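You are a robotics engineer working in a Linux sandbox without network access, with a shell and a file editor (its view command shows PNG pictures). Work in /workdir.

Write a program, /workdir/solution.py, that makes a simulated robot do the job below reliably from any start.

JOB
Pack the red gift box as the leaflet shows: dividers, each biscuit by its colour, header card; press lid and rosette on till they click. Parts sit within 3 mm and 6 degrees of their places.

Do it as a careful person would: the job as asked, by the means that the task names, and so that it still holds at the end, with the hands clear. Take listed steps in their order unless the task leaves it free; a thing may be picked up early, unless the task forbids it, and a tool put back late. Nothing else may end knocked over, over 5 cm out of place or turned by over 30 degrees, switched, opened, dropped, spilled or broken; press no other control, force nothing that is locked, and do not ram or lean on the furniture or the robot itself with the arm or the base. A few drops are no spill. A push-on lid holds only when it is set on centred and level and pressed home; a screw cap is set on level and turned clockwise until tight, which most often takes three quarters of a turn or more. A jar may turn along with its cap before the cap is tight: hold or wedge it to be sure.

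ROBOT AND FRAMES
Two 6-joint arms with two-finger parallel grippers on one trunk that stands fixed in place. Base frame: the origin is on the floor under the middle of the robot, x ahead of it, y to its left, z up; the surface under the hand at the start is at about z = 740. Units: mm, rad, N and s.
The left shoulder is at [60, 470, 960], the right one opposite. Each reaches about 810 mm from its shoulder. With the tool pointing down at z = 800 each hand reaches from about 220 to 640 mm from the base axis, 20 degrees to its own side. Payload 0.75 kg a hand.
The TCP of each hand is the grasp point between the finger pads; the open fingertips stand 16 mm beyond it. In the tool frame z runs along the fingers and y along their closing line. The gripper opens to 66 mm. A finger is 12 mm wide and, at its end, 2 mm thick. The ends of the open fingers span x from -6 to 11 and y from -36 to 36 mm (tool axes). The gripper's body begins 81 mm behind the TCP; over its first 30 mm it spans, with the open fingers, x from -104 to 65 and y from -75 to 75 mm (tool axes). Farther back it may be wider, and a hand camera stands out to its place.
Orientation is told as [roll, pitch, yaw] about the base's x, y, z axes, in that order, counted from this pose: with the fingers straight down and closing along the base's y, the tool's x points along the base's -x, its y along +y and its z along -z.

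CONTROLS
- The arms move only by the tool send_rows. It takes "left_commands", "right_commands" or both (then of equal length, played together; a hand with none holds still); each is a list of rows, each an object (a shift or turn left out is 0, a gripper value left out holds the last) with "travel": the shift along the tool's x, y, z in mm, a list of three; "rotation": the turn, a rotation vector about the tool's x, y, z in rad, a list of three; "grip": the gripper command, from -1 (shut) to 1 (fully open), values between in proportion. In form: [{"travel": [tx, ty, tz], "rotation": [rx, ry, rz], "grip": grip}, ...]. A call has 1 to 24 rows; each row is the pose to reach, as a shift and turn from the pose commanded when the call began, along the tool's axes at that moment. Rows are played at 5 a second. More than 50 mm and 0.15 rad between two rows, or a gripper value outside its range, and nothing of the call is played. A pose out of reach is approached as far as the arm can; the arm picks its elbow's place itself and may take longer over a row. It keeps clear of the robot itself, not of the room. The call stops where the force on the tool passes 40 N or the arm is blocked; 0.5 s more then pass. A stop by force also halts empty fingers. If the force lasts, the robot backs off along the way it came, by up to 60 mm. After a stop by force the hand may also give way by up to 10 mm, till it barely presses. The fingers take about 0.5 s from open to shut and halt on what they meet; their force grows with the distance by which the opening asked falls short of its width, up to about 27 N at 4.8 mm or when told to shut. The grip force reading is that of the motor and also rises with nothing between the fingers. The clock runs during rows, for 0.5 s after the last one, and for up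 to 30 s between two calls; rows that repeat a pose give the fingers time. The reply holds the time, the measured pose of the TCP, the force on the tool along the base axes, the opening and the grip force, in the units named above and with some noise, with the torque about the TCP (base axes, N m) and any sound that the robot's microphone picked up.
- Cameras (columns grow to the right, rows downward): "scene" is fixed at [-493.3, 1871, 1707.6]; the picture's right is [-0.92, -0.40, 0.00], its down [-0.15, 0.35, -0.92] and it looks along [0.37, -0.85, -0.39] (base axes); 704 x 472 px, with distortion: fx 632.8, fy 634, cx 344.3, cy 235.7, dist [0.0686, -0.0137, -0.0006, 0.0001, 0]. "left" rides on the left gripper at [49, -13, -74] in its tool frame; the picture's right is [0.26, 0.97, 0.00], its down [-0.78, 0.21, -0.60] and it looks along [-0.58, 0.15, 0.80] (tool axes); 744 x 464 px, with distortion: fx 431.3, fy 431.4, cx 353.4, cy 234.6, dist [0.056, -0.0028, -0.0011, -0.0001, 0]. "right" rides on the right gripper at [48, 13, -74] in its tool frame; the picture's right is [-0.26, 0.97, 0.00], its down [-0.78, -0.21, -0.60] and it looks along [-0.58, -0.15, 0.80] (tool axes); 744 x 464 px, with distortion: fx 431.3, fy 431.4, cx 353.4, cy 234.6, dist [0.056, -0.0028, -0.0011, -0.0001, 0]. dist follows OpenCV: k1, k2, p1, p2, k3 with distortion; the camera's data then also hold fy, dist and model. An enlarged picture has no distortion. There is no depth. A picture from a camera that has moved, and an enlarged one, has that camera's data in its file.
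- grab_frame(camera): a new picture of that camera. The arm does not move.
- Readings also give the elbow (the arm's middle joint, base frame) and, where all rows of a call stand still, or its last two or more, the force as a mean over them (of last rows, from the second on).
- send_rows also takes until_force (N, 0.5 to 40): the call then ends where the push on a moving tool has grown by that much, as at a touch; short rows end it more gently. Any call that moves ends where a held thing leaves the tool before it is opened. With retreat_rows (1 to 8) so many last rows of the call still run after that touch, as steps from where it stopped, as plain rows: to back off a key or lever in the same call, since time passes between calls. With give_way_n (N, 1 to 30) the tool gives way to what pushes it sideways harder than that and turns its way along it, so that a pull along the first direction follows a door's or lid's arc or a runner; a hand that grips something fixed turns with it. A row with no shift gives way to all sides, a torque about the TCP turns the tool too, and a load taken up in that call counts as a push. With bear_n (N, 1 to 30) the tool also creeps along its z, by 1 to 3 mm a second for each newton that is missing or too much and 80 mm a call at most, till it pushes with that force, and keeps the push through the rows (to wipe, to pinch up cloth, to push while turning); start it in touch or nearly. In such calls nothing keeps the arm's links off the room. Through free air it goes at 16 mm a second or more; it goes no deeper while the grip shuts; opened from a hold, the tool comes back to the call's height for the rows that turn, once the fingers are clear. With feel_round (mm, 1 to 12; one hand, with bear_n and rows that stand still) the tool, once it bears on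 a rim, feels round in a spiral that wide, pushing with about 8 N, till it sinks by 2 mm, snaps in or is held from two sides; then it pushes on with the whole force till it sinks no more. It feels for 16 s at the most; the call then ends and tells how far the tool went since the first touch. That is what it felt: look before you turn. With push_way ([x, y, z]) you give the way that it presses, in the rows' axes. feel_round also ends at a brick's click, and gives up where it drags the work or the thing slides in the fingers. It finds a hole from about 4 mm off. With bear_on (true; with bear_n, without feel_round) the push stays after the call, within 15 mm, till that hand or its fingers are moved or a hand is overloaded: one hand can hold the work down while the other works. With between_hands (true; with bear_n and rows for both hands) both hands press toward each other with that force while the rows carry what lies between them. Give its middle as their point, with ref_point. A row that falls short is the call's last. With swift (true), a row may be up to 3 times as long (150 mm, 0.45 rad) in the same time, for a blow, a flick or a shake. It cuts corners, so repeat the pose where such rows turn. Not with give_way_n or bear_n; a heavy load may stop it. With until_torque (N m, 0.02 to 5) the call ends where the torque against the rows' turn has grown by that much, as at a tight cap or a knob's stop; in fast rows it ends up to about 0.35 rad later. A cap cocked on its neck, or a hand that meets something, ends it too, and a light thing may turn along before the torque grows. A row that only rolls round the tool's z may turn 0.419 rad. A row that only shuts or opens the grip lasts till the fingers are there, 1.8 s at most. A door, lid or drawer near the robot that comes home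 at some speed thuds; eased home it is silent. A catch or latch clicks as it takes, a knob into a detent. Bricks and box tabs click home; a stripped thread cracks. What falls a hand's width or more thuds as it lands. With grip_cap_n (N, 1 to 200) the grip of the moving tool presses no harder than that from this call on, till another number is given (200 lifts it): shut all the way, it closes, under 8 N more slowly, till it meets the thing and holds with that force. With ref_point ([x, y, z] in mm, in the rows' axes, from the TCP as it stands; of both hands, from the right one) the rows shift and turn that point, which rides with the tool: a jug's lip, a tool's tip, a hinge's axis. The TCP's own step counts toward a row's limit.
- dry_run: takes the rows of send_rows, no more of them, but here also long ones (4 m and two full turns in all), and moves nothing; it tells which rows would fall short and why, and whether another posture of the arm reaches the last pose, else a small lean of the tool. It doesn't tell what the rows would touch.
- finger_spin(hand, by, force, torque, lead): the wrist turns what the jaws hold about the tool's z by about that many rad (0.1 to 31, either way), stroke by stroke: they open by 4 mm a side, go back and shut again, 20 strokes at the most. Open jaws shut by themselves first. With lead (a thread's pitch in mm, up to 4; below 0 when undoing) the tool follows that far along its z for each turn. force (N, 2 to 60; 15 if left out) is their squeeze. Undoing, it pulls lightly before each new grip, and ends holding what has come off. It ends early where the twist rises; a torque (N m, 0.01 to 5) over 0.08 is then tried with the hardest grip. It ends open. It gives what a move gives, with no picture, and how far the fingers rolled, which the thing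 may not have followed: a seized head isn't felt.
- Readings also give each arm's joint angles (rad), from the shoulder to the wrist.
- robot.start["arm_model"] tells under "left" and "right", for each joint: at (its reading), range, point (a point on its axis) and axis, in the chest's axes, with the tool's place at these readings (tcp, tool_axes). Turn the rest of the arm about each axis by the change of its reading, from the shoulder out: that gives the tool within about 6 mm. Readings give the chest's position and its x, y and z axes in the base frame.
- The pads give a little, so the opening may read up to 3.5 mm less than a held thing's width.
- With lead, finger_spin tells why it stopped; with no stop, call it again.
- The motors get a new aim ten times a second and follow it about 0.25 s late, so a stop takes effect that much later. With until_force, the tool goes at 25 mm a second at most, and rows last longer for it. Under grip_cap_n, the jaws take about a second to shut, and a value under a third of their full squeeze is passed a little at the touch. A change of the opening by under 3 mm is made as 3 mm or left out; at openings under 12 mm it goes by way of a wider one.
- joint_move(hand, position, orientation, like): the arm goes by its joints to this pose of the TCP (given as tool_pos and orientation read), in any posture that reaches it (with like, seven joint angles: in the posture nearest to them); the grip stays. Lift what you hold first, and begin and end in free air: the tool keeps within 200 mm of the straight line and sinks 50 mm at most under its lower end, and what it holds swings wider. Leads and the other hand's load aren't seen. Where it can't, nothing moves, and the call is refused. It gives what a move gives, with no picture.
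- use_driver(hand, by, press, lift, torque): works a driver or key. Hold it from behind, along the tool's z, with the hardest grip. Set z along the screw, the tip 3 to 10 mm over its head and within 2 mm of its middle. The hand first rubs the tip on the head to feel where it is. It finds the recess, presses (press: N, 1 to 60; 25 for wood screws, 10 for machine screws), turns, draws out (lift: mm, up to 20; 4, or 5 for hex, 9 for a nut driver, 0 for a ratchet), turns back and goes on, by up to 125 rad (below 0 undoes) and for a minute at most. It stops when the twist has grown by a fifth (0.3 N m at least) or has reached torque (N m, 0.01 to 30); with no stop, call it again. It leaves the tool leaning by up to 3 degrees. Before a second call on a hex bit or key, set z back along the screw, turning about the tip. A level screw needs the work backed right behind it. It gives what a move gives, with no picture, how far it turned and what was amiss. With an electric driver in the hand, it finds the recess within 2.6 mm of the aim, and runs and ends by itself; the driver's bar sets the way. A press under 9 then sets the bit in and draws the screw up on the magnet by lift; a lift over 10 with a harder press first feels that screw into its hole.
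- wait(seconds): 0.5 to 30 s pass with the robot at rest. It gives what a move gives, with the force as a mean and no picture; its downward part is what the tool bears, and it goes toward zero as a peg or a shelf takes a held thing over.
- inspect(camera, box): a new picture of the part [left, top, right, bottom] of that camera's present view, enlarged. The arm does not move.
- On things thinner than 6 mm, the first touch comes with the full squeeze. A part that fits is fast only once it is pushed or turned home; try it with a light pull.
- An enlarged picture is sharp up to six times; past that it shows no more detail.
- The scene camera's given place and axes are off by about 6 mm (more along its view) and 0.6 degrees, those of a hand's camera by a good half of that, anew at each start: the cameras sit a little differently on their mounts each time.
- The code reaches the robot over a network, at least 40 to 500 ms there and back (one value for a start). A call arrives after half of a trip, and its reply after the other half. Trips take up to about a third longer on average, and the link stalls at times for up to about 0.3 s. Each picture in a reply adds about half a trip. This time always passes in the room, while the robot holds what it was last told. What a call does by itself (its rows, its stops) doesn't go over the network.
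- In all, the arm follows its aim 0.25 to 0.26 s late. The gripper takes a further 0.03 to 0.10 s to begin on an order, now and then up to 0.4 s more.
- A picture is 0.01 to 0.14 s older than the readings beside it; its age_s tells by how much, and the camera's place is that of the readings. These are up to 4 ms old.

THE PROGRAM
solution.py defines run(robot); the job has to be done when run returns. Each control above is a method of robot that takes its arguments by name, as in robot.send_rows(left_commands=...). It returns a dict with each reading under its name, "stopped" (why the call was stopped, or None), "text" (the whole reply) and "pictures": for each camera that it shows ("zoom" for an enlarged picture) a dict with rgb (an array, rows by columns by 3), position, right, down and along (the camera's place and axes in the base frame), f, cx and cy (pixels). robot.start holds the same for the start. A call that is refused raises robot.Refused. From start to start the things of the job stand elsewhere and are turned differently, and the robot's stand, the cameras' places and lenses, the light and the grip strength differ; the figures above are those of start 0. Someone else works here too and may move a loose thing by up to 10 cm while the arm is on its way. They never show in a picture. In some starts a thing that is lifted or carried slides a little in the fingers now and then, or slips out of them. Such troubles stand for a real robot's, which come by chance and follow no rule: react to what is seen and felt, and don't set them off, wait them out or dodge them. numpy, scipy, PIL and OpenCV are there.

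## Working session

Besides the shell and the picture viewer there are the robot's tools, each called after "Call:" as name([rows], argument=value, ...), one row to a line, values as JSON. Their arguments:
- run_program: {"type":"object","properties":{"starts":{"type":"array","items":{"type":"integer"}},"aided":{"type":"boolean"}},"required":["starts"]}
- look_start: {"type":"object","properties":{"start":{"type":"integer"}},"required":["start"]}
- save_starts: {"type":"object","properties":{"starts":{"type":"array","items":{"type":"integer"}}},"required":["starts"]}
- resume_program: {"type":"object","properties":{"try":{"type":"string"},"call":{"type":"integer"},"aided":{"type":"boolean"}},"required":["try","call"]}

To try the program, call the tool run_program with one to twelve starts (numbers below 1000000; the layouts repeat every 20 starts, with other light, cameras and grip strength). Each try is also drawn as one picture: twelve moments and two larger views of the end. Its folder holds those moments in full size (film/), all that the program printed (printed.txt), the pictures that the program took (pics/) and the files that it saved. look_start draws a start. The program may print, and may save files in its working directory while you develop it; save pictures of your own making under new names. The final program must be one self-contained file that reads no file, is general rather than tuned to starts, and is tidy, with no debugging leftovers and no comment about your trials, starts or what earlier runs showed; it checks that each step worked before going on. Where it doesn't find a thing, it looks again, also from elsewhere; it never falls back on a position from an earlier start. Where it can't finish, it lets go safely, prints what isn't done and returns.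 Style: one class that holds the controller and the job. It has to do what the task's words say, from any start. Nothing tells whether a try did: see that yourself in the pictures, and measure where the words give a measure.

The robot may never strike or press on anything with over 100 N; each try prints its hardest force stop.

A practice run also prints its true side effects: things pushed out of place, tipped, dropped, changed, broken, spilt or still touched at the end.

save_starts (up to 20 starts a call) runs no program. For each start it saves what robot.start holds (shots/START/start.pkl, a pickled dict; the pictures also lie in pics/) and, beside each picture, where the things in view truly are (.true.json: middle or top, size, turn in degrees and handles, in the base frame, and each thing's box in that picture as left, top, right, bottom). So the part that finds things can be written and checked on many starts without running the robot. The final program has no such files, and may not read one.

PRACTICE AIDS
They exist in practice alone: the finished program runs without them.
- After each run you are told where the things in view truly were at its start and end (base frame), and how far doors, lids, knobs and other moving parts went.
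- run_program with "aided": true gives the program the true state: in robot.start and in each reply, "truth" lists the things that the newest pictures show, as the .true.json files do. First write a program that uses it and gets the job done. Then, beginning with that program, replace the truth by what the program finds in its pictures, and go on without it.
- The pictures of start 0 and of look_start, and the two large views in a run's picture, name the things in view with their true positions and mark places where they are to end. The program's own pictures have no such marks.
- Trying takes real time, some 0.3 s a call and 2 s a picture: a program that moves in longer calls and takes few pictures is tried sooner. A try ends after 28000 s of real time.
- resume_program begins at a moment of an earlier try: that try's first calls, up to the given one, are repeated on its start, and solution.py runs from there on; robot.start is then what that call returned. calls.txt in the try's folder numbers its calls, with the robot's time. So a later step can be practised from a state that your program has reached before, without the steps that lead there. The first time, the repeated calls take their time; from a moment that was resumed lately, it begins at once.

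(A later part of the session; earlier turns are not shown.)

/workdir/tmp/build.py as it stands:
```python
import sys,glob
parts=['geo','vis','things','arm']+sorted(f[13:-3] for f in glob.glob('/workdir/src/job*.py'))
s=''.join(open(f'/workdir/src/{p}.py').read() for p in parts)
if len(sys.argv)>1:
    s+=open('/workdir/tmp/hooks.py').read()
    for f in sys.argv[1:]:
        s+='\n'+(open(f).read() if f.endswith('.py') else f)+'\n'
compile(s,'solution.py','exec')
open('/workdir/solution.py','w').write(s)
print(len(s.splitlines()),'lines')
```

```bash
cd /workdir && wc -l src/*.py tmp/hooks.py tmp/build.py tmp/off.py && cat src/geo.py src/vis.py
```

```text
  125 src/arm.py
   82 src/geo.py
  381 src/job1.py
   88 src/job2.py
  176 src/job3.py
   53 src/job4.py
  292 src/things.py
  252 src/vis.py
  107 tmp/hooks.py
   10 tmp/build.py
   31 tmp/off.py
 1597 total
import itertools
from types import SimpleNamespace as Record

import cv2
import numpy as np
from scipy.spatial.distance import cdist
from scipy.spatial.transform import Rotation

X, Y, Z = np.eye(3)
DOWN = np.diag([-1.0, 1.0, -1.0])


# ---------------------------------------------------------------- poses

def turn(vector):
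    """Rotation matrix of a rotation vector."""
    return cv2.Rodrigues(np.asarray(vector, float))[0]


def about(axis, angle):
    return turn(np.multiply(axis, angle))


def turn_vector(matrix):
    return Rotation.from_matrix(matrix[:3, :3]).as_rotvec()


def pose(place=(0, 0, 0), axes=np.eye(3)):
    result = np.eye(4)
    result[:3, :3] = axes
    result[:3, 3] = place
    return result


def twist(six):
    """Pose made of a shift and a rotation vector."""
    return pose(six[:3], turn(six[3:6]))


def six_of(frame):
    return np.r_[frame[:3, 3], turn_vector(frame)]


def small_twist(frame):
    return np.r_[frame[:3, 3], frame[2, 1], frame[0, 2], frame[1, 0]]


def inverse(frame):
    return pose(-frame[:3, 3] @ frame[:3, :3], frame[:3, :3].T)


def carry(frame, points):
    return np.asarray(points, float) @ frame[:3, :3].T + frame[:3, 3]


def unit(vectors):
    vectors = np.asarray(vectors, float)
    return vectors / np.maximum(np.linalg.norm(vectors, axis=-1, keepdims=True), 1e-9)


def shifted(frame, shift):
    return pose(frame[:3, 3] + shift, frame[:3, :3])


def blend(first, second, share):
    """The pose that lies this share of the way from the first to the second."""
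    axes = turn(share * turn_vector(second[:3, :3] @ first[:3, :3].T)) @ first[:3, :3]
    return pose(first[:3, 3] + share * (second[:3, 3] - first[:3, 3]), axes)


def difference(frame, other):
    """Shift and turn, in base axes, that take the other pose to this one."""
    return np.r_[frame[:3, 3] - other[:3, 3], turn_vector(frame[:3, :3] @ other[:3, :3].T)]


def yaw_of(frame):
    return np.arctan2(frame[1, 0] - frame[0, 1], frame[0, 0] + frame[1, 1])


def hand_axes(yaw, tilt=0.0):
    """The fingers point down, then swing forward by the tilt, away from the hand's camera."""
    return about(Z, yaw) @ about(Y, -tilt) @ DOWN
# ---------------------------------------------------------------- pictures

def make_view(picture, balance=(1.0, 1.0, 1.0)):
    """A picture without distortion, with its camera's data."""
    rgb = np.minimum(np.asarray(picture["rgb"], np.float32) * np.float32(balance), np.float32(255 * min(balance)))
    focal, centre = float(picture["f"]), np.array([picture["cx"], picture["cy"]], float)
    if "dist" in picture:
        given = np.array([[focal, 0, centre[0]], [0, picture["fy"], centre[1]], [0, 0, 1]])
        wanted = np.array([[focal, 0, centre[0]], [0, focal, centre[1]], [0, 0, 1]])
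        rgb = cv2.undistort(rgb, given, np.asarray(picture["dist"], float), None, wanted)
    axes = Rotation.from_matrix(np.column_stack([picture[k] for k in ("right", "down", "along")]))
    return Record(rgb=rgb, free=free_of_robot(rgb), focal=focal, centre=centre,
                  read=pose(picture["position"], axes.as_matrix()))


def free_of_robot(rgb):
    """One where the picture shows neither its own margin nor a large dark patch, else zero."""
    _, labels, stats, _ = cv2.connectedComponentsWithStats(is_robot(rgb).astype(np.uint8))
    large = (labels > 0) & (stats[:, cv2.CC_STAT_AREA] > 1500)[labels]
    return np.pad(~grow(large, 5)[2:-2, 2:-2], 2).astype(np.float32)


def grow(mask, size):
    return cv2.dilate(mask.astype(np.uint8), np.ones((size, size), np.uint8)) > 0


def white_balance(rgb):
    """Gains that make the table, the commonest light and pale surface, grey."""
    top = rgb.max(-1)
    pale = rgb[(top > 110) & (top < 248) & (rgb.min(-1) > 0.65 * top)]
    return np.median(pale.mean(1, keepdims=True) / pale, 0) if len(pale) > 2000 else np.ones(3)


def project(view, points):
    """Pixels of points that are given in the camera's frame."""
    return view.centre + view.focal * points[..., :2] / np.maximum(points[..., 2:], 1.0)


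def sample(image, pixels):
    pixels = np.asarray(pixels, np.float32)
    if not pixels.size:
        return np.zeros(pixels.shape[:2] + image.shape[2:], np.float32)
    return cv2.remap(image, pixels[..., 0], pixels[..., 1], cv2.INTER_LINEAR, borderMode=cv2.BORDER_CONSTANT)


def redness(rgb):
    return (rgb[..., 0] - np.maximum(rgb[..., 1], rgb[..., 2])) / (rgb[..., 0] + 25.0)


def yellowness(rgb):
    return (rgb[..., 1] - rgb[..., 2]) / (rgb[..., 1] + 25.0)


def is_robot(rgb):
    top = rgb.max(-1)
    return (top < 85) & (top - rgb.min(-1) < 0.3 * top + 12)


def is_red(rgb):
    return (redness(rgb) > 0.36) & (yellowness(rgb) < 0.15)


def is_yellow(rgb):
    return (yellowness(rgb) > np.maximum(0.19, 0.12 + 1.1 * redness(rgb))) & (redness(rgb) > -0.03)


def is_wood(rgb):
    return (redness(rgb) > 0.1) & (redness(rgb) < 0.26) & (yellowness(rgb) > 0.16) & (yellowness(rgb) < 0.45)


def is_pink(rgb):
    return (yellowness(rgb) < -0.11) & (rgb[..., 0] > 1.12 * rgb[..., 1] + 5) & (redness(rgb) < 0.33)


def is_green(rgb):
    return rgb[..., 1] > 1.1 * np.maximum(rgb[..., 0], rgb[..., 2]) + 4


def is_brown(rgb):
    return (redness(rgb) > 0.19) & (redness(rgb) < 0.42) & (yellowness(rgb) > 0.04) & (yellowness(rgb) < 0.26)


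def is_white(rgb):
    return (rgb.min(-1) > 0.85 * rgb.max(-1)) & (rgb.max(-1) > 85)


def red_edge(inside, outside):
    return (redness(inside) > 0.25) & (yellowness(inside) < 0.15) & (redness(inside) > redness(outside) + 0.2) \
        & (outside[..., 1] > inside[..., 1] + 15) & ~is_robot(outside) & ~is_yellow(outside)


def yellow_edge(inside, outside):
    """Near the box, yellow takes on some of its red."""
    tinted = (yellowness(inside) > 0.2) & is_red(outside)
    return (is_yellow(inside) | tinted) & (yellowness(inside) > yellowness(outside) + 0.09) & ~is_robot(outside)


def ink_edge(inside, outside):
    return (redness(inside) > redness(outside) + 0.08) & (redness(outside) < 0.2) & (yellowness(outside) > 0.03)


def clear_edge(inside, outside):
    return (inside.sum(-1) < outside.sum(-1)) & ~is_robot(inside)


def icing_edge(test):
    return lambda inside, outside: test(inside) & ~is_robot(outside) & (~test(outside) | (test is is_white))


def dark_edge(inside, outside):
    return is_robot(inside) & (outside.sum(-1) > 1.5 * inside.sum(-1) + 40)


# ---------------------------------------------------------------- outlines

def line(start, end, outward, test, bevel=0.0, spacing=3.0):
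    """Points on a straight edge, with its direction, its outer side and the test of its colours."""
    start, end = np.asarray(start, float), np.asarray(end, float)
    count = max(2, int(np.linalg.norm(end - start) / spacing))
    points = start + np.outer((np.arange(count) + 0.5) / count, end - start)
    return Record(points=points, along=np.tile(unit(end - start), (count, 1)),
                  outward=np.tile(np.asarray(outward, float), (count, 1)), test=test, bevel=bevel, rough=0.0)


def circle(count):
    angles = np.linspace(0, 2 * np.pi, count, endpoint=False)
    return np.column_stack([np.cos(angles), np.sin(angles), np.zeros(count)])


def turned(eye, rings, test, rough=0.0):
    """Silhouette of a body that is round about z, give or take rough mm. Each ring has a radius, a height and a rounding."""
    edges, rings = [], np.array(rings, float)
    for outward in np.split(circle(72), 8):
        wide, deep = rings[:, :1] - outward @ eye, eye[2] - rings[:, 1:2]
        radius, height, bevel = rings[np.argmax(np.arctan2(wide, deep) + rings[:, 2:] / np.hypot(wide, deep), 0)].T
        edges.append(Record(points=radius[:, None] * outward + np.outer(height, Z), along=np.cross(Z, outward),
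                            outward=outward, test=test, bevel=bevel.mean(), rough=rough))
    return edges


def thin(edge, keep):
    edge.points, edge.along, edge.outward = edge.points[keep], edge.along[keep], edge.outward[keep]


def prism(eye, corners, axis, low, high, test, bevel=0.0, spacing=3.0, trim=0.0, ends=(True, True)):
    """Silhouette of a polygon, counter-clockwise about the axis, that is drawn out along that axis."""
    corners = np.asarray(corners, float)
    following = np.roll(corners, -1, 0)
    normals = unit(np.cross(following - corners, axis))
    facing = np.sum(normals * (eye - corners), 1) > 0
    edges = []
    for i, (start, end, normal) in enumerate(zip(corners, following, normals)):
        cut = unit(end - start) * trim
        for level, sign, wanted in ((low, -1, ends[0]), (high, 1, ends[1])):
            if wanted and (sign * (eye @ axis - level) > 0) != facing[i]:
                edges.append(line(start + cut + level * axis, end - cut + level * axis,
                                  normal + sign * axis, test, bevel, spacing))
        if facing[i] != facing[i - 1] and high - low > 10:
            edges.append(line(start + (low + trim) * axis, start + (high - trim) * axis,
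                              normal + normals[i - 1], test, bevel, spacing))
    return edges


def rectangle(half_x, half_y, middle_x=0.0):
    return [(middle_x + sx * half_x, sy * half_y, 0) for sx, sy in ((1, -1), (1, 1), (-1, 1), (-1, -1))]


# ---------------------------------------------------------------- fitting outlines to pictures

def find_edges(view, edges, placed, reach):
    """Looks across each expected edge point, up to reach mm, for a step between the right colours."""
    points, along, outward = (np.vstack([getattr(e, key) for e in edges]) for key in ("points", "along", "outward"))
    group = np.concatenate([np.full(len(e.points), i) for i, e in enumerate(edges)])
    bevel, rough = np.array([(e.bevel, e.rough) for e in edges])[group].T
    seen = carry(placed, points)
    scale = view.focal / max(np.median(np.r_[seen[:, 2], placed[2, 3]]), 60.0)
    width = float(np.clip(scale * max(reach, 2.5 * rough.max(initial=0)), 2.0, 70.0))
    pixels = project(view, seen)
    tangent = unit(project(view, carry(placed, points + 0.1 * along)) - pixels)
    normal = tangent[:, ::-1] * (1, -1)
    normal *= np.sign(np.sum(normal * (project(view, carry(placed, points + 0.1 * outward)) - pixels), 1))[:, None]
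    pixels = pixels + normal * (bevel * view.focal / np.maximum(seen[:, 2], 1.0))[:, None]
    size = np.array(view.rgb.shape[1::-1])
    shown = (seen[:, 2] > 25) & np.all((pixels > 4) & (pixels < size - 5), 1)
    margin = 5
    steps = np.arange(-2 * int(np.ceil(width)) - margin, 2 * int(np.ceil(width)) + margin + 1) * 0.5
    across = np.clip(pixels, -100, 2000)[:, None] + steps[None, :, None] * normal[:, None]
    profile = sum(sample(view.rgb, across + k * tangent[:, None]) for k in (-1.5, -0.5, 0.5, 1.5)) / 4
    slope = np.linalg.norm(profile[:, 4:] + profile[:, 3:-1] - profile[:, 1:-3] - profile[:, :-4], axis=2) / 2
    before, here, after = (slope[:, margin - 2 + k:slope.shape[1] - margin + 2 + k] for k in (-1, 0, 1))
    inside, outside = profile[:, :-2 * margin], profile[:, 2 * margin:]
    near_inside = profile[:, 2:-2 * margin + 2]
    good = (here >= before) & (here > after) & (here > 5) & shown[:, None]
    good &= np.all((across > 1) & (across < size - 2), 2)[:, 2 * margin:]
    for test in {e.test for e in edges}:
        rows = np.isin(group, [i for i, e in enumerate(edges) if e.test is test])
        good[rows] &= test(inside[rows], outside[rows]) | test(near_inside[rows], outside[rows])
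    offsets = steps[margin:-margin]
    score = np.where(good, here / (1 + (offsets / width) ** 2), 0)
    best = score.argmax(1)
    rows = np.flatnonzero(score.max(1) > 0)
    a, b, c = (s[rows, best[rows]] for s in (before, here, after))
    offset = offsets[best[rows]] + 0.25 * (a - c) / np.minimum(a - 2 * b + c, -1e-6)
    facing = np.column_stack([np.ones(len(points)), np.minimum(outward ** 2, 1)])
    return Record(points=points[rows], normal=normal[rows], bevel=bevel[rows], group=group[rows], width=width,
                  pixels=pixels[rows] + offset[:, None] * normal[rows], rough=scale * rough[rows],
                  facing=facing[rows], expected=(shown & ~is_robot(outside[:, len(offsets) // 2])) @ facing)


def misses(view, match, placed):
    """By how many pixels the edges that were found lie outside the outline, and how that changes with its pose."""
    seen = carry(placed, match.points)
    error = np.sum((match.pixels - project(view, seen)) * match.normal, 1) - match.bevel * view.focal / seen[:, 2]
    depth = np.sum(match.normal * seen[:, :2], 1) + match.bevel
    slope = np.column_stack([-match.normal, depth / seen[:, 2]]) * view.focal / seen[:, 2:]
    return error, np.hstack([slope, np.cross(seen, slope)])


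def fit(layout, mean, doubt, reaches, start=None):
    """Finds the unknowns that lay outlines on pictures.

    layout(unknowns) lists (view, outline, the outline's pose in that camera's frame). The unknowns are
    expected about the mean with the covariance doubt; reaches are the search widths in mm, round by round.
    For each outline the result counts the points expected and hit: all of them, and those that face x, y and z.
    """
    root, count = np.linalg.cholesky(doubt), len(mean)
    state = np.zeros(count) if start is None else np.linalg.solve(root, start - mean)
    information, items = np.eye(count), layout(mean + root @ state)
    for index, reach in enumerate(reaches):
        if index == 0 or reach > 4:
            nearby = [layout(mean + root @ (state + step)) for step in 1e-3 * np.eye(count)]
            motions = [np.column_stack([small_twist(near[i][2] @ inverse(placed)) / 1e-3 for near in nearby])
                       for i, (_, _, placed) in enumerate(items)]
        matches = [find_edges(view, outline(inverse(placed)[:3, 3]), placed, reach) for view, outline, placed in items]
        for share in (0.6, 0.3, 0.15):
            information, pull = np.eye(count), state.copy()
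            for (view, _, placed), match, motion in zip(items, matches, motions):
                error, slope = misses(view, match, placed)
                scale = np.maximum(max(share * match.width, 0.6), 2 * match.rough)
                crowd = 1 + np.bincount(match.group)[match.group] / 4.0
                weight = 1 / (1 + (error / scale) ** 2) ** 2 / (crowd * np.maximum(0.25, 0.3 * scale) ** 2)
                slope = slope @ motion
                information += slope.T @ (slope * weight[:, None])
                pull += slope.T @ (weight * error)
            state = state - np.linalg.solve(information, pull)
            items = layout(mean + root @ state)
    errors = [misses(view, match, placed)[0] for (view, _, placed), match in zip(items, matches)]
    hits = np.array([(np.abs(error) < max(1.2, 0.4 * match.width) + match.rough) @ match.facing
                     for error, match in zip(errors, matches)])
    return Record(values=mean + root @ state, doubt=root @ np.linalg.solve(information, root.T), items=items,
                  matches=matches, errors=errors, hits=hits, expected=np.array([m.expected for m in matches]),
                  strain=float(state @ state))
```

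```bash
cd /workdir && cat src/things.py src/arm.py
```

```text
# ---------------------------------------------------------------- the things

TABLE = 740.0
TABLE_TOP = (490.0, 0.0), (290.0, 620.0)
CELL = 1.5
GLANCING = 0.6
LEAFLET = Record(half_width=210.0, length=300.0, lean=0.525)
ICINGS = {"brown": is_brown, "pink": is_pink, "green": is_green, "white": is_white}
ICING_EDGES = {colour: icing_edge(test) for colour, test in ICINGS.items()}
CARD_FRAME = 33.65, 31.7
KNOB = 16.5
ROSETTE_RINGS = [(18.3, 0.0, 3.4), (12.0, 7.0, 3.4), (9.0, -10.0, 3.4)]
BOX = Record(half=(74.1, 98.2), height=37.2, wall=3.0, floor=4.0, pitch=47.7, pocket=86.0, pocket_top=23.0)


def finger_outline(gap):
    """Edges of both fingers in the tool's frame."""
    def outline(eye):
        edges = []
        for side in (1, -1):
            def at(x, y, z):
                return x, side * (gap / 2 + y), z
            if side * eye[1] < gap / 2 - 4:
                edges.append(line(at(-1.98, 0.13, 14), at(-19.40, 4.98, -34), -X, dark_edge, spacing=2.0))
                edges.append(line(at(0, -0.07, 16), at(7, -0.07, 16), Z, dark_edge, spacing=1.0))
            edges.append(line(at(9.07, 2.59, 14), at(14.64, 14.86, -14), X, dark_edge, spacing=1.5))
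        return edges
    return outline


def box_outline(eye):
    """The box's silhouette, without the pocket and without the foot of a wall that is seen at a glancing angle."""
    half_x, half_y = BOX.half
    edges = prism(eye, rectangle(half_x - 1, half_y - 1), Z, 1.0, BOX.height - 1, red_edge, bevel=1.0, trim=3.0)
    for edge in edges:
        points, rays = edge.points, eye - edge.points
        outward = np.sum(rays * edge.outward * (1, 1, 0), 1)
        thin(edge, ((points[:, 0] < half_x - 3) | (np.abs(points[:, 1]) > 44))
             & ((points[:, 2] > 2) | (outward > GLANCING * rays[:, 2])))
    return edges


def divider_outline(thing, eye):
    """In the rack only the upper part shows; in the box, or from the divider's own plane, only the top."""
    _, length, height = thing.kind.half
    corners = [(0, length, -height), (0, length, height), (0, -length, height), (0, -length, -height)]
    edges = prism(eye, corners, X, -1.0, 1.0, yellow_edge, spacing=2.5, trim=2.0)
    edgewise = abs(eye[0]) < 0.25 * np.linalg.norm(eye)
    lowest = height - 1 if thing.packed or thing.lodged or edgewise else -height - 1 if thing.arm else -8
    for edge in edges:
        thin(edge, edge.points[:, 2] > lowest)
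    return edges


def card_outline(thing, eye):
    """Both edges of the frame that is printed on the face in view."""
    face = np.sign(eye[0])
    corners = [np.array((face, y * CARD_FRAME[0], z * CARD_FRAME[1])) for y, z in ((1, -1), (1, 1), (-1, 1), (-1, -1))]
    edges = []
    for start, end in zip(corners, corners[1:] + corners[:1]):
        way = unit(end - start)
        for outward in (np.cross(way, X), np.cross(X, way)):
            edges.append(line(start + 2 * way + 0.5 * outward, end - 2 * way + 0.5 * outward, outward, ink_edge, spacing=2.0))
    for edge in edges:
        thin(edge, (edge.points[:, 2] > -14) | ((thing.arm is not None) & (not thing.lodged)))
    return edges


def biscuit_outline(thing, eye):
    return turned(eye, [(10.5, 0.0, 8.0)], ICING_EDGES[thing.colour], 0.7)


def lid_outline(thing, eye):
    rim = prism(eye, rectangle(*thing.kind.half[:2]), Z, -thing.kind.rest, 0.0, clear_edge, spacing=4.0, trim=6.0)
    return rim + turned(eye, [(8.0, 1.0, 1.0), (8.0, KNOB - 1.3, 1.0)], red_edge)


def rosette_outline(thing, eye):
    return turned(eye, ROSETTE_RINGS, yellow_edge, 0.8)


# ---------------------------------------------------------------- maps of the table

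def colours_at(view, points):
    """The colours that a picture shows at these points, and where they count."""
    seen = carry(inverse(view.camera), points)
    pixels = np.clip(project(view, seen), -100, 2000)
    return sample(view.rgb, pixels), (seen[..., 2] > 20) & (sample(view.free, pixels) > 0.99)


def level_grid(area, height, cell=CELL):
    """Points over an area, given as its middle and half its size: rows run along y, columns along x."""
    xs, ys = (middle + np.arange(-half, half + cell / 2, cell) for middle, half in zip(*area))
    return np.stack(np.broadcast_arrays(xs[None], ys[:, None], TABLE + height), -1)


def plan_view(view, points):
    """The picture laid on a level grid. It counts where the camera looks down on it steeply enough."""
    rgb, counts = colours_at(view, points)
    rays = view.camera[:3, 3] - points
    return rgb, counts & (np.hypot(rays[..., 0], rays[..., 1]) < 1.7 * rays[..., 2])


def blobs(views, area, height, test):
    """Patches at this height that pass the test in nearly all pictures: each one's pose, length and width."""
    points, votes, seen = level_grid(area, height), 0, 0
    for view in views:
        rgb, counts = plan_view(view, points)
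        votes, seen = votes + (grow(test(rgb) & counts, 3) & counts), seen + counts
    mask = cv2.morphologyEx((votes > 0.7 * seen).astype(np.uint8), cv2.MORPH_CLOSE, np.ones((4, 4), np.uint8))
    for contour in cv2.findContours(mask, cv2.RETR_EXTERNAL, cv2.CHAIN_APPROX_SIMPLE)[0]:
        middle, size, angle = cv2.minAreaRect(contour)
        yaw = np.radians(angle - 90 * (size[0] > size[1]))
        place = points[0, 0] + CELL * np.r_[middle, 0] - (CELL / 2, CELL / 2, 0)
        yield pose(place, about(Z, (yaw + np.pi / 2) % np.pi - np.pi / 2)), CELL * max(size), CELL * min(size)


def edge_field(view, points):
    """Edges of a plan view as complex numbers that turn twice as fast as their normals, and where they count."""
    rgb, counts = plan_view(view, points)
    smooth = cv2.GaussianBlur(np.log(rgb + 20), (0, 0), 0.8)
    slope = cv2.Sobel(smooth, -1, 1, 0) + 1j * cv2.Sobel(smooth, -1, 0, 1)
    counts = ~grow(~counts, 3)
    return counts * np.sum(slope ** 2, -1) / (np.sum(np.abs(slope) ** 2, -1) + 0.25 ** 2), counts


def bare_spots(views, area, radius):
    """Places round which the pictures show a plain surface, nearest to the robot's middle line first."""
    points = level_grid(area, 2.0)
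    field, seen = (sum(layers) for layers in zip(*(edge_field(view, points) for view in views)))
    plain = sum(is_white(rgb) & counts for rgb, counts in (plan_view(view, points) for view in views)) > 0
    plain &= (seen > 0) & (np.abs(field) < 0.3 * seen)
    room = CELL * cv2.distanceTransform(np.pad(plain, 1).astype(np.uint8), cv2.DIST_L2, 5)[1:-1, 1:-1]
    return sorted(points[::12, ::12][room[::12, ::12] > radius], key=lambda point: point[0] + 1.5 * abs(point[1]))


def spot_box(views):
    """Where a red rectangle of the box's size fits best: its pose, and how well it fits."""
    cell, evidence = 5.0, 0.0
    points = level_grid(TABLE_TOP, 25.0, cell)
    for view in views:
        rgb, counts = colours_at(view, points)
        evidence = evidence + counts * np.where(is_red(rgb), 1.0, -1.0)
    evidence = np.clip(evidence, -1, 1).astype(np.float32)
    grid = np.stack(np.meshgrid(*[np.arange(-30, 31) * cell] * 2), -1)
    best = (-np.inf, None)
    for yaw in np.radians(np.arange(-88, 90, 4)):
        beyond = np.max(np.abs(grid @ about(Z, yaw)[:2, :2]) - BOX.half, -1)
        kernel = np.select([beyond < 3, beyond < 25], [1.0, -0.5], 0.0).astype(np.float32)
        score = cv2.filter2D(np.maximum(evidence, 0), -1, kernel, borderType=cv2.BORDER_CONSTANT) \
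            + cv2.filter2D(np.minimum(evidence, 0), -1, np.maximum(kernel, 0) / 2, borderType=cv2.BORDER_CONSTANT)
        at = np.unravel_index(score.argmax(), score.shape)
        best = max(best, (score[at] / np.sum(kernel > 0) - 0.02 * abs(yaw), pose((*points[at][:2], TABLE), about(Z, yaw))),
                   key=lambda entry: entry[0])
    return best[::-1]


def spot_leaflet(views, box):
    """The leaflet's pose: that of the leaning plane behind the box on which the pictures agree about the print."""
    grid = np.stack(np.broadcast_arrays(0.0, np.arange(-400.0, 401, 5)[None], np.arange(15.0, 170, 5)[:, None]), -1)

    def inks(frame, points):
        shown = [colours_at(view, carry(frame, points)) for view in views]
        counts = np.array([counts for _, counts in shown])
        ink = np.array([np.clip(redness(rgb), 0, 0.3) for rgb, _ in shown])
        mean = np.sum(ink * counts, 0) / np.maximum(counts.sum(0), 1)
        return mean, np.sum(np.abs(ink - mean) * counts, 0) / np.maximum(counts.sum(0), 1)

    frames = [box @ pose((behind, 0, 0), about(Z, yaw) @ about(Y, LEAFLET.lean))
              for behind in np.arange(100, 200, 6) for yaw in np.radians(np.arange(-9, 10, 3))]
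    frame = min(frames, key=lambda frame: inks(frame, grid[:, 55:-55])[1].mean())
    mean, spread = inks(frame, grid)
    printed = np.convolve(np.maximum(mean - 2 * spread, 0).sum(0), np.ones(int(2 * LEAFLET.half_width / 5) - 6), "same")
    return frame @ pose((0, np.mean(grid[0, printed > 0.99 * printed.max(), 1]), 0))


def spot_dividers(views, area, kind):
    for frame, length, width in blobs(views, area, kind.rest + kind.half[2] - 3, is_yellow):
        if abs(length - 2 * kind.half[1] - 4) < 20 and width < 26:
            yield frame, None


def spot_card(views, area, kind):
    """The card is found by its wooden stand."""
    for frame, length, width in blobs(views, area, 8.0, is_wood):
        if 44 < length < 68 and 10 < width < 42:
            yield frame, None


def spot_rosette(views, area, kind):
    for frame, length, width in blobs(views, area, kind.rest, is_yellow):
        if 38 < width and length < 68:
            yield pose(frame[:3, 3]), None


def spot_lid(views, area, kind):
    """The lid is found by its knob; its yaw is that at which its rim lies on the most edges."""
    for frame, length, width in blobs(views, area, kind.rest + 7, is_red):
        if 10 < width < 23 and length < 36:
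            points = level_grid((frame[:2, 3], (132, 132)), kind.rest - 2)
            field, counts = (sum(layers) for layers in zip(*(edge_field(view, points) for view in views)))
            field = field / np.maximum(counts, 1)
            rim = prism(1e4 * Z, rectangle(*kind.half[:2]), Z, 0, 0, None)
            on_rim, normals = (np.vstack([getattr(edge, key) for edge in rim]) @ (1, 1j, 0) for key in ("points", "outward"))

            def score(yaw):
                cells = np.outer((0.98, 1.0, 1.02), on_rim) * np.exp(1j * yaw) / CELL + len(points) // 2 * (1 + 1j)
                found = field[np.rint(cells.imag).astype(int), np.rint(cells.real).astype(int)]
                return np.mean(np.max(np.real(found * np.conj(normals * np.exp(1j * yaw)) ** 2), 0))

            yaw = max(np.radians(np.arange(-90, 90)), key=score)
            if score(yaw) > 0.1:
                yield pose(frame[:3, 3], about(Z, yaw)), None


def spot_biscuits(views, area, kind):
    """Biscuits are found by their round edges, outside and at the hole, and named by their icing."""
    points = level_grid(area, kind.rest + 1)
    steps = np.arange(-16, 17) * CELL
    offsets = steps[None] + 1j * steps[:, None]
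    outer, inner = (np.exp(-((np.abs(offsets) - radius) / 2) ** 2) for radius in (18.8, 4.5))
    rims, double = 0.8 * outer / outer.sum() + 0.2 * inner / inner.sum(), np.exp(2j * np.angle(offsets))
    field, seen = (sum(layers) for layers in zip(*(edge_field(view, points) for view in views)))
    field = field / np.maximum(seen, 1)
    kernels = [rims * double * (1 + np.cos(np.angle(double) - way)) for way in np.radians([0, 90, 180, 270])]
    score = np.min([sum(cv2.filter2D(np.array(part(field), float), -1, part(kernel)) for part in (np.real, np.imag))
                    for kernel in kernels], 0)
    peaks = (score == cv2.dilate(score, np.ones((31, 31)))) & (score > 0.3)
    icing = (11 * circle(48) + 5 * Z)[None]
    for place in points[peaks][np.argsort(-score[peaks])]:
        rgb = np.vstack([rgb[counts] for rgb, counts in (plan_view(view, place + icing) for view in views)])
        for colour, test in ICINGS.items():
            if len(rgb) and np.mean(test(rgb)) > 0.6:
                yield pose(place), colour


# ---------------------------------------------------------------- kinds of parts

def grasps(height, offsets, tilts, yaws):
    """Poses of the fingertips in a part's frame, each with what speaks against it."""
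    return [(pose((0, offset, height), hand_axes(yaw, tilt)), 4 * tilt ** 2 + (offset / 70) ** 2)
            for offset, tilt, yaw in itertools.product(offsets, tilts, yaws)]


HALF_TURNS = 0.0, np.pi
DIAGONALS = np.radians([45, 135, -45, -135])
ALL_ROUND = np.radians(np.arange(0, 360, 15))
TILTS = 0.0, 0.15, 0.3, 0.45, 0.6

# A part's frame lies at its middle, z up, and a flat part's x is its normal; the lid's lies at the foot of its knob.
#   rest: height of that frame over the table where the part is laid out; loose: doubt about that pose
#   taken, set: turns about z that change nothing where it is taken and where it is set
#   width, opening, squeeze: for the fingers; entry: height over its place at which it begins to enter
LONG = Record(name="long divider", half=(1.0, 95.0, 14.0), rest=22.0, loose=(5, 1, 0.7, 0.004, 0.015, 0.03),
              outline=divider_outline, spot=spot_dividers, taken=HALF_TURNS, set=HALF_TURNS,
              grasps=grasps(0.0, (24, -24, -62, -72), (-0.3, -0.15, *TILTS), [np.pi / 2]),
              width=2.0, opening=13.0, parting=13.0, squeeze=200, entry=34.0)
SHORT = Record(**{**vars(LONG), "name": "short divider", "half": (1.0, 70.5, 14.0),
                  "grasps": grasps(0.0, (0, 4, -40, -45), (-0.3, -0.15, *TILTS), [np.pi / 2])})
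BISCUIT = Record(name="biscuit", half=(18.5, 18.5, 8.0), rest=12.0, loose=(6, 6, 0.5, 0.01, 0.01, 0.01),
                 outline=biscuit_outline, spot=spot_biscuits, taken=ALL_ROUND, set=DIAGONALS,
                 grasps=grasps(-3.0, [0], TILTS, [0]), width=37.0, opening=52.0, parting=42.0, squeeze=4, entry=34.0)
CARD = Record(name="card", half=(1.0, 37.0, 35.0), rest=43.0, loose=(8, 4, 0.7, 0.004, 0.04, 0.06),
              outline=card_outline, spot=spot_card, taken=HALF_TURNS, set=HALF_TURNS,
              grasps=grasps(19.0, (0, -12, -22), (*TILTS, 0.75, 0.9), [np.pi / 2]),
              width=2.0, opening=16.0, parting=16.0, squeeze=200, entry=20.0)
LID = Record(name="lid", half=(77.5, 101.5, 9.0), rest=9.0, loose=(5, 5, 0.6, 0.003, 0.003, 0.03),
             outline=lid_outline, spot=spot_lid, taken=HALF_TURNS, set=HALF_TURNS,
             grasps=grasps(4.0, [0], TILTS, ALL_ROUND[:12]), width=18.0, opening=34.0, parting=34.0, squeeze=200, entry=8.0)
ROSETTE = Record(name="rosette", half=(22.0, 22.0, 13.0), rest=13.0, loose=(6, 6, 0.6, 0.01, 0.01, 0.01),
                 outline=rosette_outline, spot=spot_rosette, taken=ALL_ROUND, set=ALL_ROUND,
                 grasps=grasps(-4.0, [0], TILTS, [0]), width=43.0, opening=60.0, parting=56.0, squeeze=20, entry=17.0)
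DIVIDERS = LONG, SHORT
KINDS = LONG, SHORT, CARD, LID, ROSETTE, BISCUIT

# The leaflet's rows of biscuits from near to far, each from left to right.
ROWS = ("brown", "pink", "green", "white"), ("pink", "green", "white", "brown"), ("green", "white", "brown", "pink")


def leaflet_steps():
    """The parts in the leaflet's order, each with its place in the box's frame."""
    def step(kind, x, y, z, yaw=0.0, colour=None):
        return Record(kind=kind, colour=colour, place=pose((x, y, z), about(Z, yaw)), thing=None)

    pitch, floor, lid = BOX.pitch, BOX.floor, BOX.height + 2
    return [*(step(LONG, side * pitch / 2, 0, floor + LONG.half[2]) for side in (1, -1)),
            *(step(SHORT, 0, side * pitch, floor + SHORT.half[2], np.pi / 2) for side in (1, 0, -1)),
            *(step(BISCUIT, (i - 1) * pitch, (1.5 - k) * pitch, floor + BISCUIT.half[2], colour=colour)
              for i, row in enumerate(ROWS) for k, colour in enumerate(row)),
            step(CARD, BOX.pocket, 0, floor + CARD.half[2]), step(LID, 0, 0, lid), step(ROSETTE, 0, 0, lid + ROSETTE.rest)]


# ---------------------------------------------------------------- the arms

JOINTS = [0, 1, 3, 4, 5, 6]
WRIST_REACH = 599.0
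FRICTION = np.array([0.003, 0.0195, 0.0075, 0.003, 0.004, 0.004])
SAG = np.array([-4.8e-5, -2.0e-5])


def read_pose(reply, name):
    axes = Rotation.from_euler("xyz", reply[name + "_orientation"]).as_matrix() @ DOWN
    return pose(reply[name + "_tool_pos"], axes)


def make_arm(start, name, first):
    """An arm's links and its state; its calibration begins at this index of the belief."""
    model = start["arm_model"][name]
    _, shoulder, _, elbow, _, wrist, _ = np.array(model["point"])
    chest = pose(start["chest position"], Rotation.from_matrix(np.transpose(start["chest axes"])).as_matrix())
    upper, outward = elbow - shoulder, unit((wrist - shoulder) * (1, 1, 0))
    lens = make_view(start["pictures"][name])
    return Record(name=name, side=np.sign(shoulder[1]), base=chest @ pose(shoulder), upper=np.linalg.norm(upper),
                  fore=np.linalg.norm(wrist - elbow), hand=np.linalg.norm(model["tcp"] - wrist),
                  bend=np.arctan2(upper @ outward, upper[2]) - model["at"][1], limits=np.array(model["range"])[JOINTS],
                  offsets=slice(first, first + 6), shift=slice(first + 6, first + 9),
                  mounting=slice(first + 9, first + 15), flex=slice(first + 15, first + 21),
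                  mount=inverse(read_pose(start, name)) @ lens.read, lens=lens,
                  lead=np.array([FRICTION, -FRICTION]), aim=None, joints=None, gap=None, held=None,
                  stopped=True, parked=False, balance=np.ones(3))


def forward(arm, joints):
    """The tool's pose as it is read at these joint angles."""
    upper, fore = joints[1] + arm.bend, joints[1] + joints[2]
    waist = about(Z, joints[0])
    axes = waist @ about(Y, fore) @ about(Z, joints[3]) @ about(Y, joints[4]) @ about(Z, joints[5])
    wrist = waist @ (arm.upper * np.array([np.sin(upper), 0, np.cos(upper)])
                     + arm.fore * np.array([np.sin(fore), 0, np.cos(fore)]))
    return arm.base @ pose(wrist + arm.hand * axes[:, 2], axes)


def backward(arm, tool, reach=WRIST_REACH):
    """The joint angles at which this pose is read, or None beyond the reach."""
    local = inverse(arm.base) @ tool
    wrist = local[:3, 3] - arm.hand * local[:3, 2]
    span = np.linalg.norm(wrist)
    if not 150 < span <= reach:
        return None
    waist, polar = np.arctan2(wrist[1], wrist[0]), np.arccos(wrist[2] / span)
    upper = polar - np.arccos(min(1.0, (arm.upper ** 2 + span ** 2 - arm.fore ** 2) / (2 * arm.upper * span)))
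    fore = polar + np.arccos(min(1.0, (arm.fore ** 2 + span ** 2 - arm.upper ** 2) / (2 * arm.fore * span)))
    rest = (about(Z, waist) @ about(Y, fore)).T @ local[:3, :3]
    return np.array([waist, upper - arm.bend, fore - upper + arm.bend, np.arctan2(rest[1, 2], rest[0, 2]),
                     np.arccos(np.clip(rest[2, 2], -1, 1)), np.arctan2(rest[2, 1], -rest[2, 0])])


def jacobian(arm, joints):
    """Shift and turn of the tool, in base axes, for each joint."""
    tool = forward(arm, joints)
    return np.column_stack([difference(forward(arm, joints + step), tool) / 1e-5 for step in 1e-5 * np.eye(6)])


def sag(arm, joints):
    """How far the command stands from a joint that rests in the middle of its friction."""
    tool = forward(arm, joints)
    radius = np.linalg.norm((tool[:3, 3] - 120 * tool[:3, 2] - arm.base[:3, 3])[:2])
    levers = np.array([radius, radius - arm.upper * np.sin(joints[1] + arm.bend)])
    return np.r_[0, SAG * levers, 0, 0, 0]


# ---------------------------------------------------------------- room for the hands

def wire(*corners, spacing=14.0):
    """Points along the lines that join these corners."""
    corners = np.array(corners, float)
    return np.vstack([np.linspace(a, b, int(np.linalg.norm(b - a) / spacing) + 2)[:-1]
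                      for a, b in zip(corners, corners[1:])] + [corners[-1:]])


def hand_points(gap):
    """Points on the fingers, the rail, the housing and the camera, in the tool's frame."""
    half = gap / 2
    side = np.vstack([wire((-1, half + 2, 16), (-7, half + 9, 0), (-29, half + 27, -48), spacing=3.0),
                      wire((9, half + 2, 16), (12, half + 9, 0), (17, half + 18, -20), (28, half + 27, -45), spacing=3.0),
                      wire((-1, half, 16), (-29, half + 3, -48)), wire((9, half, 16), (28, half + 3, -45)),
                      wire((-25, 0, -68), (-25, 77, -68), (25, 77, -68), (25, 0, -68)),
                      wire((-25, 0, -104), (-25, 77, -104), (25, 77, -104), (25, 0, -104), spacing=25.0),
                      wire((-85, 23, -85), (-108, 23, -97), (-106, 23, -135), spacing=25.0),
                      [(52, 8, -62), (52, 23, -62), (66, 8, -76), (66, 23, -76), (28, 28, -200), (-28, 28, -200)]])
    return np.vstack([side, side * (1, -1, 1)])


def arm_points(arm, joints):
    """A few points on the hand and the forearm."""
    tool = forward(arm, joints)
    polar = joints[1] + arm.bend
    elbow = carry(arm.base, about(Z, joints[0]) @ (arm.upper * np.array([np.sin(polar), 0, np.cos(polar)])))
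    hand = carry(tool, [(0, 30, 10), (0, -30, 10), (0, 45, -40), (0, -45, -40), (0, 65, -85), (0, -65, -85),
                        (0, 0, -85), (45, 0, -75), (-45, 0, -110), (-90, 0, -110), (0, 0, -145)])
    return np.vstack([hand, wire(tool[:3, 3] - arm.hand * tool[:3, 2], elbow, spacing=50.0)])


def block(frame, half, middle=(0, 0, 0)):
    return inverse(frame @ pose(middle)), np.array(half, float)


def clearance(points, blocks):
    """Least distance of the points from the blocks; below zero inside one."""
    least = np.inf
    for into, half in blocks:
        beyond = np.abs(carry(into, points)) - half
        least = min(least, np.min(np.linalg.norm(np.maximum(beyond, 0), axis=1) + np.minimum(beyond.max(1), 0)))
    return least


def crossed(eye, points, blocks, reach):
    """Whether the lines of sight to the points pass through a block, up to reach mm behind the points."""
    hit = np.zeros(len(points), bool)
    for into, half in blocks:
        start = carry(into, eye)
        way = carry(into, points) - start + 1e-6
        near, far = np.sort([(-half - start) / way, (half - start) / way], 0)
        hit |= np.maximum(near.max(1), 0) < np.minimum(far.min(1), 1 + reach / np.linalg.norm(way, axis=1))
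    return hit
```

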